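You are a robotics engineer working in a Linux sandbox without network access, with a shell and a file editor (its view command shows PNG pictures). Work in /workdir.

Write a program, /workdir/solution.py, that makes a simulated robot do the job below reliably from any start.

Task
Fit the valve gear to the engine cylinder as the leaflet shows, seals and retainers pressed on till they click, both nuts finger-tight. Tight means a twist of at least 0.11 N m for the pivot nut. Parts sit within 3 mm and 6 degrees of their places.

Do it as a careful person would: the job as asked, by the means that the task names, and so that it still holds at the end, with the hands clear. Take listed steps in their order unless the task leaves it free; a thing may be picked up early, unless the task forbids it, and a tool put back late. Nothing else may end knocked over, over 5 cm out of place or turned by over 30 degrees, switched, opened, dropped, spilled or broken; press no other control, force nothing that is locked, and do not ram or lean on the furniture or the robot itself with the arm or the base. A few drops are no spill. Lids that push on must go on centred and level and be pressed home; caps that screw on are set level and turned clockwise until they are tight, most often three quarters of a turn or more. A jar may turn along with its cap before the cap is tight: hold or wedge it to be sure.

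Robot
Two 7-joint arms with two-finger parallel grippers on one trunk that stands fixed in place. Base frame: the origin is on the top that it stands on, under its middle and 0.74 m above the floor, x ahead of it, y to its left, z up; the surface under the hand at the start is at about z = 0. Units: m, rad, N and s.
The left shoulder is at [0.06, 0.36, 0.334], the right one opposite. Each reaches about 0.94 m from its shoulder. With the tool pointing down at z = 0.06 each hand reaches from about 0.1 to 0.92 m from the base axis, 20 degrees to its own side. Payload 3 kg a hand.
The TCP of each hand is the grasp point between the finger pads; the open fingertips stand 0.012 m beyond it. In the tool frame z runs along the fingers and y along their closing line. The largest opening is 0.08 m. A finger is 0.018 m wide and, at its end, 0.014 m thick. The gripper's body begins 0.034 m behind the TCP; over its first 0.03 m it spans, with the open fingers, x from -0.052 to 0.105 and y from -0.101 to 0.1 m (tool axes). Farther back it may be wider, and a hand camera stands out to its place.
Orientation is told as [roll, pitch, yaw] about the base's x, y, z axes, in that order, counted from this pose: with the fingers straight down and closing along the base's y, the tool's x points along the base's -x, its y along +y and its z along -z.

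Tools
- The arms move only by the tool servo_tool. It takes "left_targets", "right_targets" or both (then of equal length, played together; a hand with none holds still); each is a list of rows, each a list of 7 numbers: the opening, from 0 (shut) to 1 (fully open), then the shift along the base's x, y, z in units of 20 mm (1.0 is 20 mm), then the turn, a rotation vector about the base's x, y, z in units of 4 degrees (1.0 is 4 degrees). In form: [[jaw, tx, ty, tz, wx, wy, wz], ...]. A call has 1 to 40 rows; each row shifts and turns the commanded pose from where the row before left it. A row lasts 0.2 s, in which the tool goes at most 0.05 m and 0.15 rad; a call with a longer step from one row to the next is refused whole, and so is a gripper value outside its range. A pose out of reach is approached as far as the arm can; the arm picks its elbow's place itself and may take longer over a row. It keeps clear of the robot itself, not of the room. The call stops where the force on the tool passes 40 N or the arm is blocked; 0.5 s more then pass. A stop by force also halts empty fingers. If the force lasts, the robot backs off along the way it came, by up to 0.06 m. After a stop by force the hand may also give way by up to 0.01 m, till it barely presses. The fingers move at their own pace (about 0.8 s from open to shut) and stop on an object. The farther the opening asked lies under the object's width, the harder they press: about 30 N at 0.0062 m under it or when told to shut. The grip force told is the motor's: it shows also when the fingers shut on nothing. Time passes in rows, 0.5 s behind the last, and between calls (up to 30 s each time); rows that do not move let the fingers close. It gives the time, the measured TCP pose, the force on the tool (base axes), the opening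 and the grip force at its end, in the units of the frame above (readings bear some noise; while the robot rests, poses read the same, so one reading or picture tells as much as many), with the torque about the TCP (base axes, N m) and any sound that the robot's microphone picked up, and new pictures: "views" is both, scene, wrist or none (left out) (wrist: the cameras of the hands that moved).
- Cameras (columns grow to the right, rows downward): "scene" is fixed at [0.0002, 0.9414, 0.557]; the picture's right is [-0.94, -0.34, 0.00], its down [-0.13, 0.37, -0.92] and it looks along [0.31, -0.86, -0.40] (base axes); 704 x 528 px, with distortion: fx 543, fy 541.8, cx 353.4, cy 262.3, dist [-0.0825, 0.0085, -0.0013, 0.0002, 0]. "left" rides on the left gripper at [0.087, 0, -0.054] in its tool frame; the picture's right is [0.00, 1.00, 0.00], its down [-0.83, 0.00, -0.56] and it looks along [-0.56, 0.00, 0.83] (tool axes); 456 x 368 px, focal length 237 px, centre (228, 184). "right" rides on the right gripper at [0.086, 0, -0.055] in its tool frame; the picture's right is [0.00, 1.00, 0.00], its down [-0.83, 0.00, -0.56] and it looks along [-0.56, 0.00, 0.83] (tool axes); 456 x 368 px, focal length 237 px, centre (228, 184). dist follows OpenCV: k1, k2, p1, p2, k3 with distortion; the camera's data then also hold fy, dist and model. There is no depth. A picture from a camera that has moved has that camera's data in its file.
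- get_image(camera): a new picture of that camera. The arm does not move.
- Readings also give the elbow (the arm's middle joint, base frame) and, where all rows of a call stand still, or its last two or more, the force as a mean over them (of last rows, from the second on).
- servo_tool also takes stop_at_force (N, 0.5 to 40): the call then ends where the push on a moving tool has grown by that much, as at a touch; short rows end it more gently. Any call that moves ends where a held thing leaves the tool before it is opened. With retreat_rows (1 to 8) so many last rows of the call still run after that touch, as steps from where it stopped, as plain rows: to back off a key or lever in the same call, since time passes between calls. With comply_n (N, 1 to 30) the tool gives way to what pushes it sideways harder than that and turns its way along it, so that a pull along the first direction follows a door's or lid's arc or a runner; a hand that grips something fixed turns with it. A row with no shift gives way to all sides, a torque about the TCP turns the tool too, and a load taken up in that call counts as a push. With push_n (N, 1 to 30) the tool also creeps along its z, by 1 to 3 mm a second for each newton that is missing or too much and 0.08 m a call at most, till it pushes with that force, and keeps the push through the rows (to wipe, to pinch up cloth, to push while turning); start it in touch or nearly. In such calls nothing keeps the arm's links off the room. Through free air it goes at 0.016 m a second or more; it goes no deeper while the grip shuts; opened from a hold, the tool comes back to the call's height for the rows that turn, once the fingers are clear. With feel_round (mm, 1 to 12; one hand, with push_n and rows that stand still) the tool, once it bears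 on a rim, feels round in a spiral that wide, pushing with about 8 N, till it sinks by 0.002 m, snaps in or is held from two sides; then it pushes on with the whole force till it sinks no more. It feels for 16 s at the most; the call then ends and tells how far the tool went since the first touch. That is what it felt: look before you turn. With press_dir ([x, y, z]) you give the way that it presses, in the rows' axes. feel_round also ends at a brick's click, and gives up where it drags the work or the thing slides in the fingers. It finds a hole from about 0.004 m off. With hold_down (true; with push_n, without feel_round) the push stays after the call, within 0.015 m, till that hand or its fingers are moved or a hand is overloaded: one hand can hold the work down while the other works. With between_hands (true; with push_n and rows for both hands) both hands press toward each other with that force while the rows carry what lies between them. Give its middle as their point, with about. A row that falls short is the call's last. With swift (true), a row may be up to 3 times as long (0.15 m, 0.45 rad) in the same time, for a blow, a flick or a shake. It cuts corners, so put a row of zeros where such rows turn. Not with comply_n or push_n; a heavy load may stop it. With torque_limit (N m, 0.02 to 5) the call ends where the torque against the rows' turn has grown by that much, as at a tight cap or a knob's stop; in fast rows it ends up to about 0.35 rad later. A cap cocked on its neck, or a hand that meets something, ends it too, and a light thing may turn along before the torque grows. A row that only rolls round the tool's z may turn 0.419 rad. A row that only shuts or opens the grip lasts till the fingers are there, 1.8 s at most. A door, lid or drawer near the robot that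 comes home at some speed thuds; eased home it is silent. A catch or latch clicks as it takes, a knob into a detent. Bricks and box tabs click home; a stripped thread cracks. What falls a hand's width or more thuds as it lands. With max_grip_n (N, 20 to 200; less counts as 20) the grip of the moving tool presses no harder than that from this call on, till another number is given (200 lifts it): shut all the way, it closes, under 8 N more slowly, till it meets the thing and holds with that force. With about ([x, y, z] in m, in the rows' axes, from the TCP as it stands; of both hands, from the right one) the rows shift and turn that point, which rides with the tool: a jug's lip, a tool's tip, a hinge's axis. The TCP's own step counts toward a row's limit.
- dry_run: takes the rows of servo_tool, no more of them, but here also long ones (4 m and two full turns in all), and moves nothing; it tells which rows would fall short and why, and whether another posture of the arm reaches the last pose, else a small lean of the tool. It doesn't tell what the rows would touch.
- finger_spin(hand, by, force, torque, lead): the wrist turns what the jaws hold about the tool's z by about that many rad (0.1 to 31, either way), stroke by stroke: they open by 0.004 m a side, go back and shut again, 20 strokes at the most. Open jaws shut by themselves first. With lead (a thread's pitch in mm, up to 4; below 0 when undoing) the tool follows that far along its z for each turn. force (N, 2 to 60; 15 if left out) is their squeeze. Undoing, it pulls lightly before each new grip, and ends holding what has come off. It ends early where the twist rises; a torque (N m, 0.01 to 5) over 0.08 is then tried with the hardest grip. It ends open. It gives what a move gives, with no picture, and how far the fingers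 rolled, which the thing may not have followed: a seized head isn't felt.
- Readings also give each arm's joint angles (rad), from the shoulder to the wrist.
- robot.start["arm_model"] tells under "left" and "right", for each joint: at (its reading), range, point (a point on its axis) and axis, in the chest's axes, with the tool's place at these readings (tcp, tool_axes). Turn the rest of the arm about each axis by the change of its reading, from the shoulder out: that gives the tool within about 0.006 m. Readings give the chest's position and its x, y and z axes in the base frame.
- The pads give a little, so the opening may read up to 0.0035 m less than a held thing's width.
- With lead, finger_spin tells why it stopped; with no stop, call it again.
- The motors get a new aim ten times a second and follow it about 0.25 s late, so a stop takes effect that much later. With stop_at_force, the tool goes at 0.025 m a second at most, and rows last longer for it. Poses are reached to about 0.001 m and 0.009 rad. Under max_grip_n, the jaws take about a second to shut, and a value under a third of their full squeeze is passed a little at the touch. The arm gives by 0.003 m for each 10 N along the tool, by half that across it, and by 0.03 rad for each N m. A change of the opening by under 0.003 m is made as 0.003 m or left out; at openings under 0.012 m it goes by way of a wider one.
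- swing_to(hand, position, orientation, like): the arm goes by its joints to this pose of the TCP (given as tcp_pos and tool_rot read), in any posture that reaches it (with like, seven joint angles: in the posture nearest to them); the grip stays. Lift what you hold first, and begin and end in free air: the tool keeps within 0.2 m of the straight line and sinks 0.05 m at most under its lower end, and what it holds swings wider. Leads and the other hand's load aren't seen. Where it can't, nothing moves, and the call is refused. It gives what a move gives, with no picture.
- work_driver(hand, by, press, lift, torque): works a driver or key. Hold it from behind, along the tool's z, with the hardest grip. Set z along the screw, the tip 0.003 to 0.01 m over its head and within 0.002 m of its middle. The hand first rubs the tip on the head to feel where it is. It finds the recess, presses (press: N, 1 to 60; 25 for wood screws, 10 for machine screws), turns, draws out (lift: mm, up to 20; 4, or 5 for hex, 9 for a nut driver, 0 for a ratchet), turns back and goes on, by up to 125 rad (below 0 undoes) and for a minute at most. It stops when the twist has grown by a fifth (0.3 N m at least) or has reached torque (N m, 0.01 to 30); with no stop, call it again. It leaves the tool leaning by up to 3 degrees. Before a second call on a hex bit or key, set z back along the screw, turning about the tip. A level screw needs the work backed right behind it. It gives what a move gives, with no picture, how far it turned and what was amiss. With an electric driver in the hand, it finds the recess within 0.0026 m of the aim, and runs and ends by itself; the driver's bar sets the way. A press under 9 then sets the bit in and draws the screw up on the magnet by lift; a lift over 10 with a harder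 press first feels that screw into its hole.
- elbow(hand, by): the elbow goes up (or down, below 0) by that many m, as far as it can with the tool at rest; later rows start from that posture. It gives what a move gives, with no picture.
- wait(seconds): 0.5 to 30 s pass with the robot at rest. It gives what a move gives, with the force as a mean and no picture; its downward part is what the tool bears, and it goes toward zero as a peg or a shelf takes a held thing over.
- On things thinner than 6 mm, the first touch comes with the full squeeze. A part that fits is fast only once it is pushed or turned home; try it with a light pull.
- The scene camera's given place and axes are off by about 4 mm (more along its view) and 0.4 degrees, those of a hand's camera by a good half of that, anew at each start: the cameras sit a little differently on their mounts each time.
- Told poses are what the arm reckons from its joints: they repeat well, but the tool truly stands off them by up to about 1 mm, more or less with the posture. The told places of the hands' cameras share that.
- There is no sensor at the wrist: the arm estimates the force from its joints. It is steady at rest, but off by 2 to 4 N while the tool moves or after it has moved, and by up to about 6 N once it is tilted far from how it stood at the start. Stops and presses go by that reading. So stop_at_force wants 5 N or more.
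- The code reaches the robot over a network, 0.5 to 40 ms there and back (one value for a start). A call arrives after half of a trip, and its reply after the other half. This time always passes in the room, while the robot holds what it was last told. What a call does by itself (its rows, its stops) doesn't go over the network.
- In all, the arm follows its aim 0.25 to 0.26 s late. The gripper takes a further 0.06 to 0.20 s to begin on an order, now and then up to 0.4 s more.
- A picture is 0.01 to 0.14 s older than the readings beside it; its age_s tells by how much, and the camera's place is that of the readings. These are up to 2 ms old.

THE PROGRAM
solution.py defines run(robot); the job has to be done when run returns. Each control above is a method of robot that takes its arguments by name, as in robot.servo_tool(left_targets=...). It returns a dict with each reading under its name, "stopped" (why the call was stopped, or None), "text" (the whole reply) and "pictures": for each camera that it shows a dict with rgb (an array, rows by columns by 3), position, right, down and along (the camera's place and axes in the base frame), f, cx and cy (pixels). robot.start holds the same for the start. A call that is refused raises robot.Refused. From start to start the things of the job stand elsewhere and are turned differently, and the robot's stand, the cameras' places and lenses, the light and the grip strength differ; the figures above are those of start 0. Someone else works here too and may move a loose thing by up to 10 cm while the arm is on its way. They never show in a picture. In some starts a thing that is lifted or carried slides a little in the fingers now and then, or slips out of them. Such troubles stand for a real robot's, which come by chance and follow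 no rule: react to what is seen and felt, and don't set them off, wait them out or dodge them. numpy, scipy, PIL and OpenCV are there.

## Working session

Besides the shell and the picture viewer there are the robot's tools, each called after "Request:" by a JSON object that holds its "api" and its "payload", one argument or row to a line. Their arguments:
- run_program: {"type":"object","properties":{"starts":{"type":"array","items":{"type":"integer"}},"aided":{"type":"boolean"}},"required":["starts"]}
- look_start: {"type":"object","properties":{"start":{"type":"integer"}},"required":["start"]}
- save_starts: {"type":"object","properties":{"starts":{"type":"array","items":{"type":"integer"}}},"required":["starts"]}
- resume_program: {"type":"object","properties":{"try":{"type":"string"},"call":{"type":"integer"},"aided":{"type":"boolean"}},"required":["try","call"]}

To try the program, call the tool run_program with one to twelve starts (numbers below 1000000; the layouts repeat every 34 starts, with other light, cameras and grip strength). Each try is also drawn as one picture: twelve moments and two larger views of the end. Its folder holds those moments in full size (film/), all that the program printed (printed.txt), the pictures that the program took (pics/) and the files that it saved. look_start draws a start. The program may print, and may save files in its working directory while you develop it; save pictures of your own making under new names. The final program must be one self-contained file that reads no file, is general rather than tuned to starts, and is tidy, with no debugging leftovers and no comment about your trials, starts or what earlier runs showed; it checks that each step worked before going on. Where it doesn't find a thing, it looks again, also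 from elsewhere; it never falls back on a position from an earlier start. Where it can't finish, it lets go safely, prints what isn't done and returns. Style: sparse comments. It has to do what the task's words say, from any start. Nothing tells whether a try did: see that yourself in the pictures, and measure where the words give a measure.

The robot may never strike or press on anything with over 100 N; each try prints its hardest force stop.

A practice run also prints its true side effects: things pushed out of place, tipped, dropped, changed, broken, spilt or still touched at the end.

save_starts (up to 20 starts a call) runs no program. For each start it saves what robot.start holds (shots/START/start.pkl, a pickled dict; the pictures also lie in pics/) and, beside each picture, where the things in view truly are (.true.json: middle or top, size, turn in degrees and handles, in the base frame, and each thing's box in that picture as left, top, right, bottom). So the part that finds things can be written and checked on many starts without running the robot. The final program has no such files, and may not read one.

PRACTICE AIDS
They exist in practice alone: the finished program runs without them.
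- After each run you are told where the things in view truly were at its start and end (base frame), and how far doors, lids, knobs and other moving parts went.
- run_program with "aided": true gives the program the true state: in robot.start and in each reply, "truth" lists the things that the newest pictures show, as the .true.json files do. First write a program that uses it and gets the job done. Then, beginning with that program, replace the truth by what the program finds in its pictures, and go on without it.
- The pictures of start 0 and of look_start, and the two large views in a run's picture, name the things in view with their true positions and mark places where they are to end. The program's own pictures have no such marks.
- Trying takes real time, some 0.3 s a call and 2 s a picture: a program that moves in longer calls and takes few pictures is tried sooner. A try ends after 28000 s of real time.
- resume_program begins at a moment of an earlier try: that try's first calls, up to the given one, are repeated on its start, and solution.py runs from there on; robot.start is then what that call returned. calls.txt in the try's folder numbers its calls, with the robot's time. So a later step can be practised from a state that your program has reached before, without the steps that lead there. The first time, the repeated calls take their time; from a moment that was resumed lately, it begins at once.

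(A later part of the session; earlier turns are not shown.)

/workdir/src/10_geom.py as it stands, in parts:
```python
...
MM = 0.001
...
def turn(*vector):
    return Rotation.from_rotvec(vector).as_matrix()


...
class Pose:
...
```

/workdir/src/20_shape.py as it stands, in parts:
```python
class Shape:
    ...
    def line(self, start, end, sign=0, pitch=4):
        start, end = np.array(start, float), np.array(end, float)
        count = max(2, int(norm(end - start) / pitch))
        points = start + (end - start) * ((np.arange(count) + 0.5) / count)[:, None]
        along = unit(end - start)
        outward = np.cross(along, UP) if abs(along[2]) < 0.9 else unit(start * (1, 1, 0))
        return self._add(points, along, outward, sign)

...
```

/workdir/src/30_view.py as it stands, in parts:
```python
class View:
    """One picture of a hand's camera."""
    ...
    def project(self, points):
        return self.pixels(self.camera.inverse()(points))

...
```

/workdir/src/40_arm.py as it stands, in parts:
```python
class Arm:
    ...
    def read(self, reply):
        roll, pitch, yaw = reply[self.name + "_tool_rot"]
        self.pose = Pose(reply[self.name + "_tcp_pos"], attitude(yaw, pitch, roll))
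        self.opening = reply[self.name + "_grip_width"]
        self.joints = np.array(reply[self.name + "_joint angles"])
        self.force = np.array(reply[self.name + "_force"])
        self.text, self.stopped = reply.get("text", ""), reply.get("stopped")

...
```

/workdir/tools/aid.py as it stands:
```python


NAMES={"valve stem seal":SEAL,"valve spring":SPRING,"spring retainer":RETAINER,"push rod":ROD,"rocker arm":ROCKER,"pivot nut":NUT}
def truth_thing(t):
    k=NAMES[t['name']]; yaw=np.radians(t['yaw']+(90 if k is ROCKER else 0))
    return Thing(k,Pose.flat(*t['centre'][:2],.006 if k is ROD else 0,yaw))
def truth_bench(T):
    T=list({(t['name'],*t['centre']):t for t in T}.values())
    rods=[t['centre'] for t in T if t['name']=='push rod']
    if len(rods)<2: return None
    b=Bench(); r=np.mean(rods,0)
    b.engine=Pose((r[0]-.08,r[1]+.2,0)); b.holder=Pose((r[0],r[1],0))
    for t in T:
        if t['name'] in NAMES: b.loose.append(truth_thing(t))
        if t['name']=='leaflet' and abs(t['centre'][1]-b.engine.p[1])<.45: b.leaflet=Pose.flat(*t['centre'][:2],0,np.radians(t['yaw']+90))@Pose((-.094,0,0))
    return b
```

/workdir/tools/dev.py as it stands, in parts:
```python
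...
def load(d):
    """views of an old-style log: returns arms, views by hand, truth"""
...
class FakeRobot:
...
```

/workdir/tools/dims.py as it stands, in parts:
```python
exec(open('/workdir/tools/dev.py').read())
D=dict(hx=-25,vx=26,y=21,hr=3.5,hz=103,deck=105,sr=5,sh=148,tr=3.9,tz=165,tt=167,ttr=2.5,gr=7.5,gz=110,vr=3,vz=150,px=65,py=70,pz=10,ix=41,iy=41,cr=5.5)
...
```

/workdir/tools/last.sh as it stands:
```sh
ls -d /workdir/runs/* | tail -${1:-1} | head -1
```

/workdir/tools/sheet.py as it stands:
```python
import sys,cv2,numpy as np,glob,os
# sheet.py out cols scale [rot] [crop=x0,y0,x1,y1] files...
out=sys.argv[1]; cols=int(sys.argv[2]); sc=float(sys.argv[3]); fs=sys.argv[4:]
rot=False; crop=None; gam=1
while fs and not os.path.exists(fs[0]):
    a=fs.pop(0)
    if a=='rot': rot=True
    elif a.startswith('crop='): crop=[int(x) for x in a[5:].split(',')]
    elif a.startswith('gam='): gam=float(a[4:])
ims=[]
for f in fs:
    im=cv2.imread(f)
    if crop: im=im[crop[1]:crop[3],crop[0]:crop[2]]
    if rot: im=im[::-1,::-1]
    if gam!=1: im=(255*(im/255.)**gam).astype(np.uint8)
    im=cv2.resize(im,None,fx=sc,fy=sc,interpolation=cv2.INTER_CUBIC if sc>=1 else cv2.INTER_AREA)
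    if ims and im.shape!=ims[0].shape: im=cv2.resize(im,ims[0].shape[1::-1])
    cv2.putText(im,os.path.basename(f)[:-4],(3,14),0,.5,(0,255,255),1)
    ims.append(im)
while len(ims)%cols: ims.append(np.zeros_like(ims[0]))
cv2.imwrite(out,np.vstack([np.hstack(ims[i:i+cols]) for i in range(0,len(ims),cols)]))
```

```bash
cd /workdir && cat $(tools/last.sh)/log.txt; python3 tools/sheet.py v/a.png 3 1.3 rot gam=.7 $(ls $(tools/last.sh)/pics/*right.png | tail -n +2)
```

```text
right [-1.02 -0.34 -0.06  2.2  -0.02  1.28 -1.07] [-0.99 -0.34 -0.09  2.21 -0.03  1.27 -1.06] [-0.4 -0.1  0.1] [] t: 3.6
le
left [ 0.48 -0.49  0.05  2.49  0.03  1.14  0.51] [ 0.46 -0.5   0.07  2.49  0.03  1.14  0.5 ] [-0.2 -0.2 -0.2] [] t: 5.5
le
right [ 0.99 -0.55 -0.31  2.47  0.9   0.73 -1.46] [ 0.98 -0.55 -0.3   2.47  0.91  0.73 -1.46] [-0.31  0.21 -0.13] [] t: 9.4
le
left [ 0.48 -0.49  0.05  2.49  0.03  1.14  0.51] [ 0.46 -0.5   0.07  2.49  0.04  1.14  0.5 ] [0.1 0.1 0. ] [] t: 10.2
l
left [-0.37 -0.71  0.77  2.47  0.49  1.27  1.67] [-0.35 -0.7   0.76  2.47  0.48  1.26  1.69] [ 0.3 -0.5  0. ] [] t: 12.6
l
left [ 0.58 -0.5  -0.05  2.49 -0.02  1.14 -2.59] [ 0.61 -0.49 -0.07  2.49 -0.04  1.15 -2.58] [ 0.2 -0.3  0.3] [] t: 19.1
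l
left [ 0.51 -0.49  0.02  2.49  0.01  1.14 -1.05] [ 0.5  -0.49  0.03  2.49  0.02  1.14 -1.05] [ 0.1 -0.1 -0.1] [] t: 21.9
l
left [ 0.61 -0.7  -0.46  2.7   1.17  1.1  -0.39] [ 0.59 -0.7  -0.44  2.7   1.18  1.11 -0.39] [-0.2 -0.3  0.5] [] t: 25.7
l
left [-1.02 -0.34 -0.06  2.21 -0.02  1.28 -1.07] [-0.99 -0.34 -0.09  2.21 -0.03  1.27 -1.06] [-0.9  0.3  0.2] [] t: 29.0
l
right [ 1.16  0.11 -0.01  2.21  0.96  0.81 -1.89] [ 1.16  0.11 -0.01  2.21  0.96  0.81 -1.89] [-0.29  0.01  0.37] [] t: 30.9
l
right [ 1.89 -0.31 -0.42  2.71  1.25  0.15 -1.61] [ 1.85 -0.3  -0.38  2.71  1.29  0.17 -1.64] [ 0.2   0.01 -0.14] [] t: 32.9
l
right [ 0.97  0.76  0.15  1.07  0.45  1.53 -1.96] [ 0.95  0.76  0.18  1.07  0.43  1.52 -1.94] [-0.29 -0.1   0.23] [] t: 36.3
l
```

View /workdir/v/a.png

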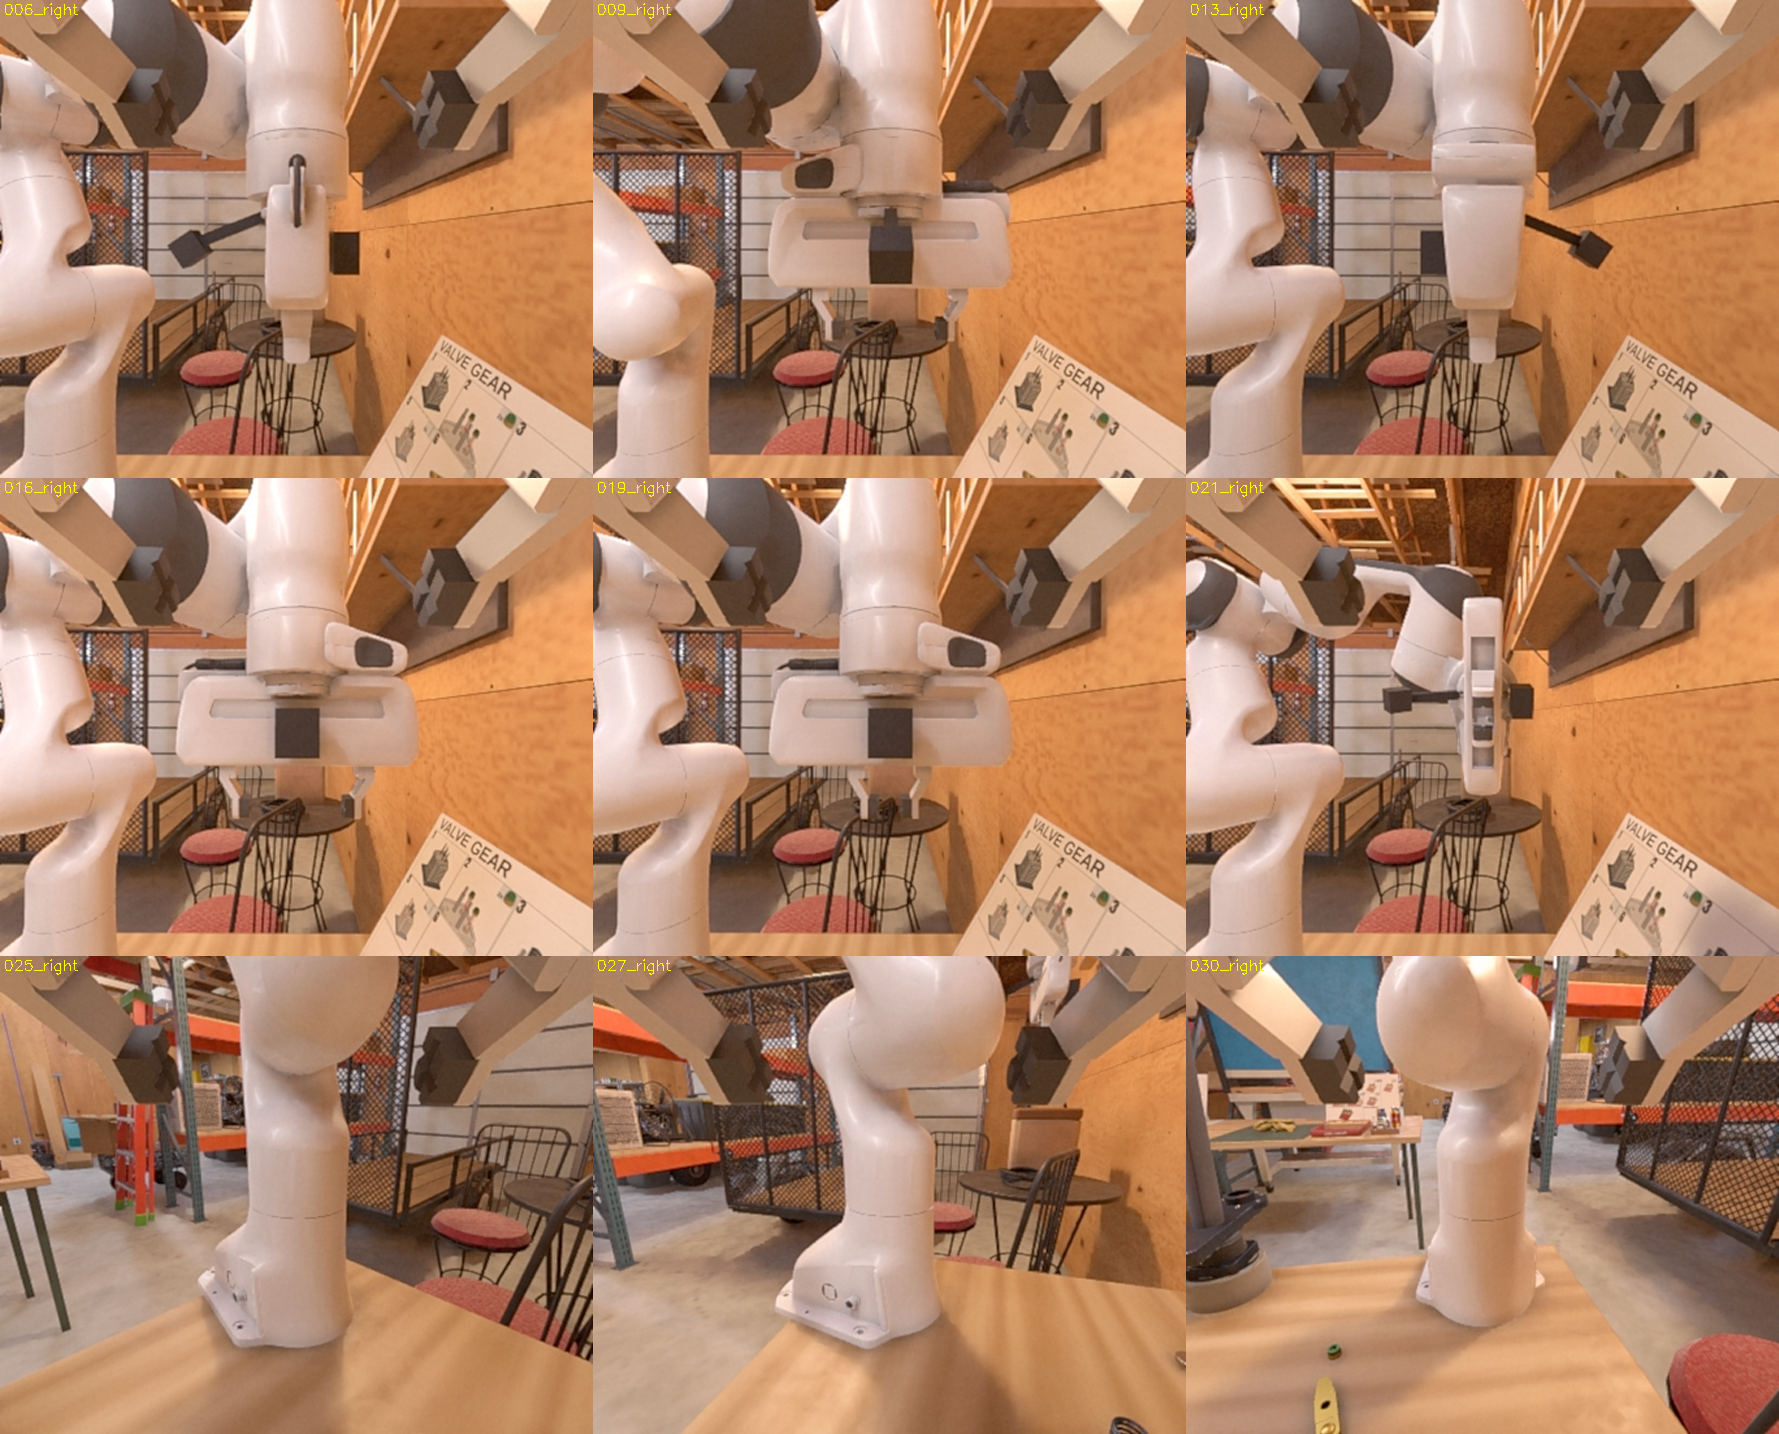

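```bash
cd /workdir && cat >> tools/dev.py <<'E'
def replay(d):
    """views of a Recorder log, with the arms' states"""
    st,log=pickle.load(open(d+'/rec.pkl','rb')); rb=FakeRobot(st); arms={h:Arm(rb,h) for h in('left','right')}; V=[]; T=st.get('truth')
    for i,(n,k,o) in enumerate(log):
        for h,a in arms.items():
            if h+'_tcp_pos' in o: a.read(o)
        for h,p in o.get('pictures',{}).items():
            if h in arms:
                v=View(p,arms[h]); v.truth=o.get('truth'); v.state={h:(a.pose,a.joints) for h,a in arms.items()}; v.i=i; V.append(v)
    return arms,V,log
E
cat > /tmp/t.py <<'E'
exec(open('/workdir/tools/dev.py').read())
arms,V,log=replay('/workdir/runs/013_start0')
def grid(v,F,xs,zs,sc,crop,fx):
    im=cv2.resize((255*(v.rgb[::-1,::-1,::-1]/255)**.7).astype(np.uint8),None,fx=sc,fy=sc,interpolation=cv2.INTER_CUBIC)
    P=lambda a,b:tuple(np.int32((v.size-1-v.project(F(fx(a*MM,b*MM)))+.5)*sc))
    for x in xs: cv2.line(im,P(x,zs[0]),P(x,zs[-1]),(0,160,0),1); cv2.putText(im,str(x),P(x,zs[-1]),0,.4,(255,0,0),1)
    for z in zs: cv2.line(im,P(xs[0],z),P(xs[-1],z),(0,160,0),1); cv2.putText(im,str(z),P(xs[0],z),0,.4,(255,0,0),1)
    return im[int(crop[1]*sc):int(crop[3]*sc),int(crop[0]*sc):int(crop[2]*sc)]
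a=grid(V[0],V[0].state['left'][0],range(-60,121,20),range(-240,21,20),3.3,(105,20,300,290),lambda a,b:(a,0,b))
b=grid(V[3],V[3].state['left'][0],range(-120,121,20),range(-240,21,20),3.3,(110,20,350,290),lambda a,b:(0,a,b))
c=grid(V[7],Pose((.06,.36,0),turn(0,0,np.arctan2(*(V[7].told.p-(.06,.36,0))[1::-1])+np.pi/2)),range(-140,141,20),range(0,401,40),2.75,(130,0,330,324),lambda a,b:(a,0,b))
h=min(x.shape[0] for x in(a,b,c)); cv2.imwrite('/workdir/v/a.png',np.hstack([a[:h],b[:h],c[:h]]))
E
python3 /tmp/t.py; python3 tools/sheet.py v/b.png 3 .85 $(for n in 3 7 11 14 22 27; do ls shots/$n/pics/*scene.png; done)
```

```text
(no output)
```

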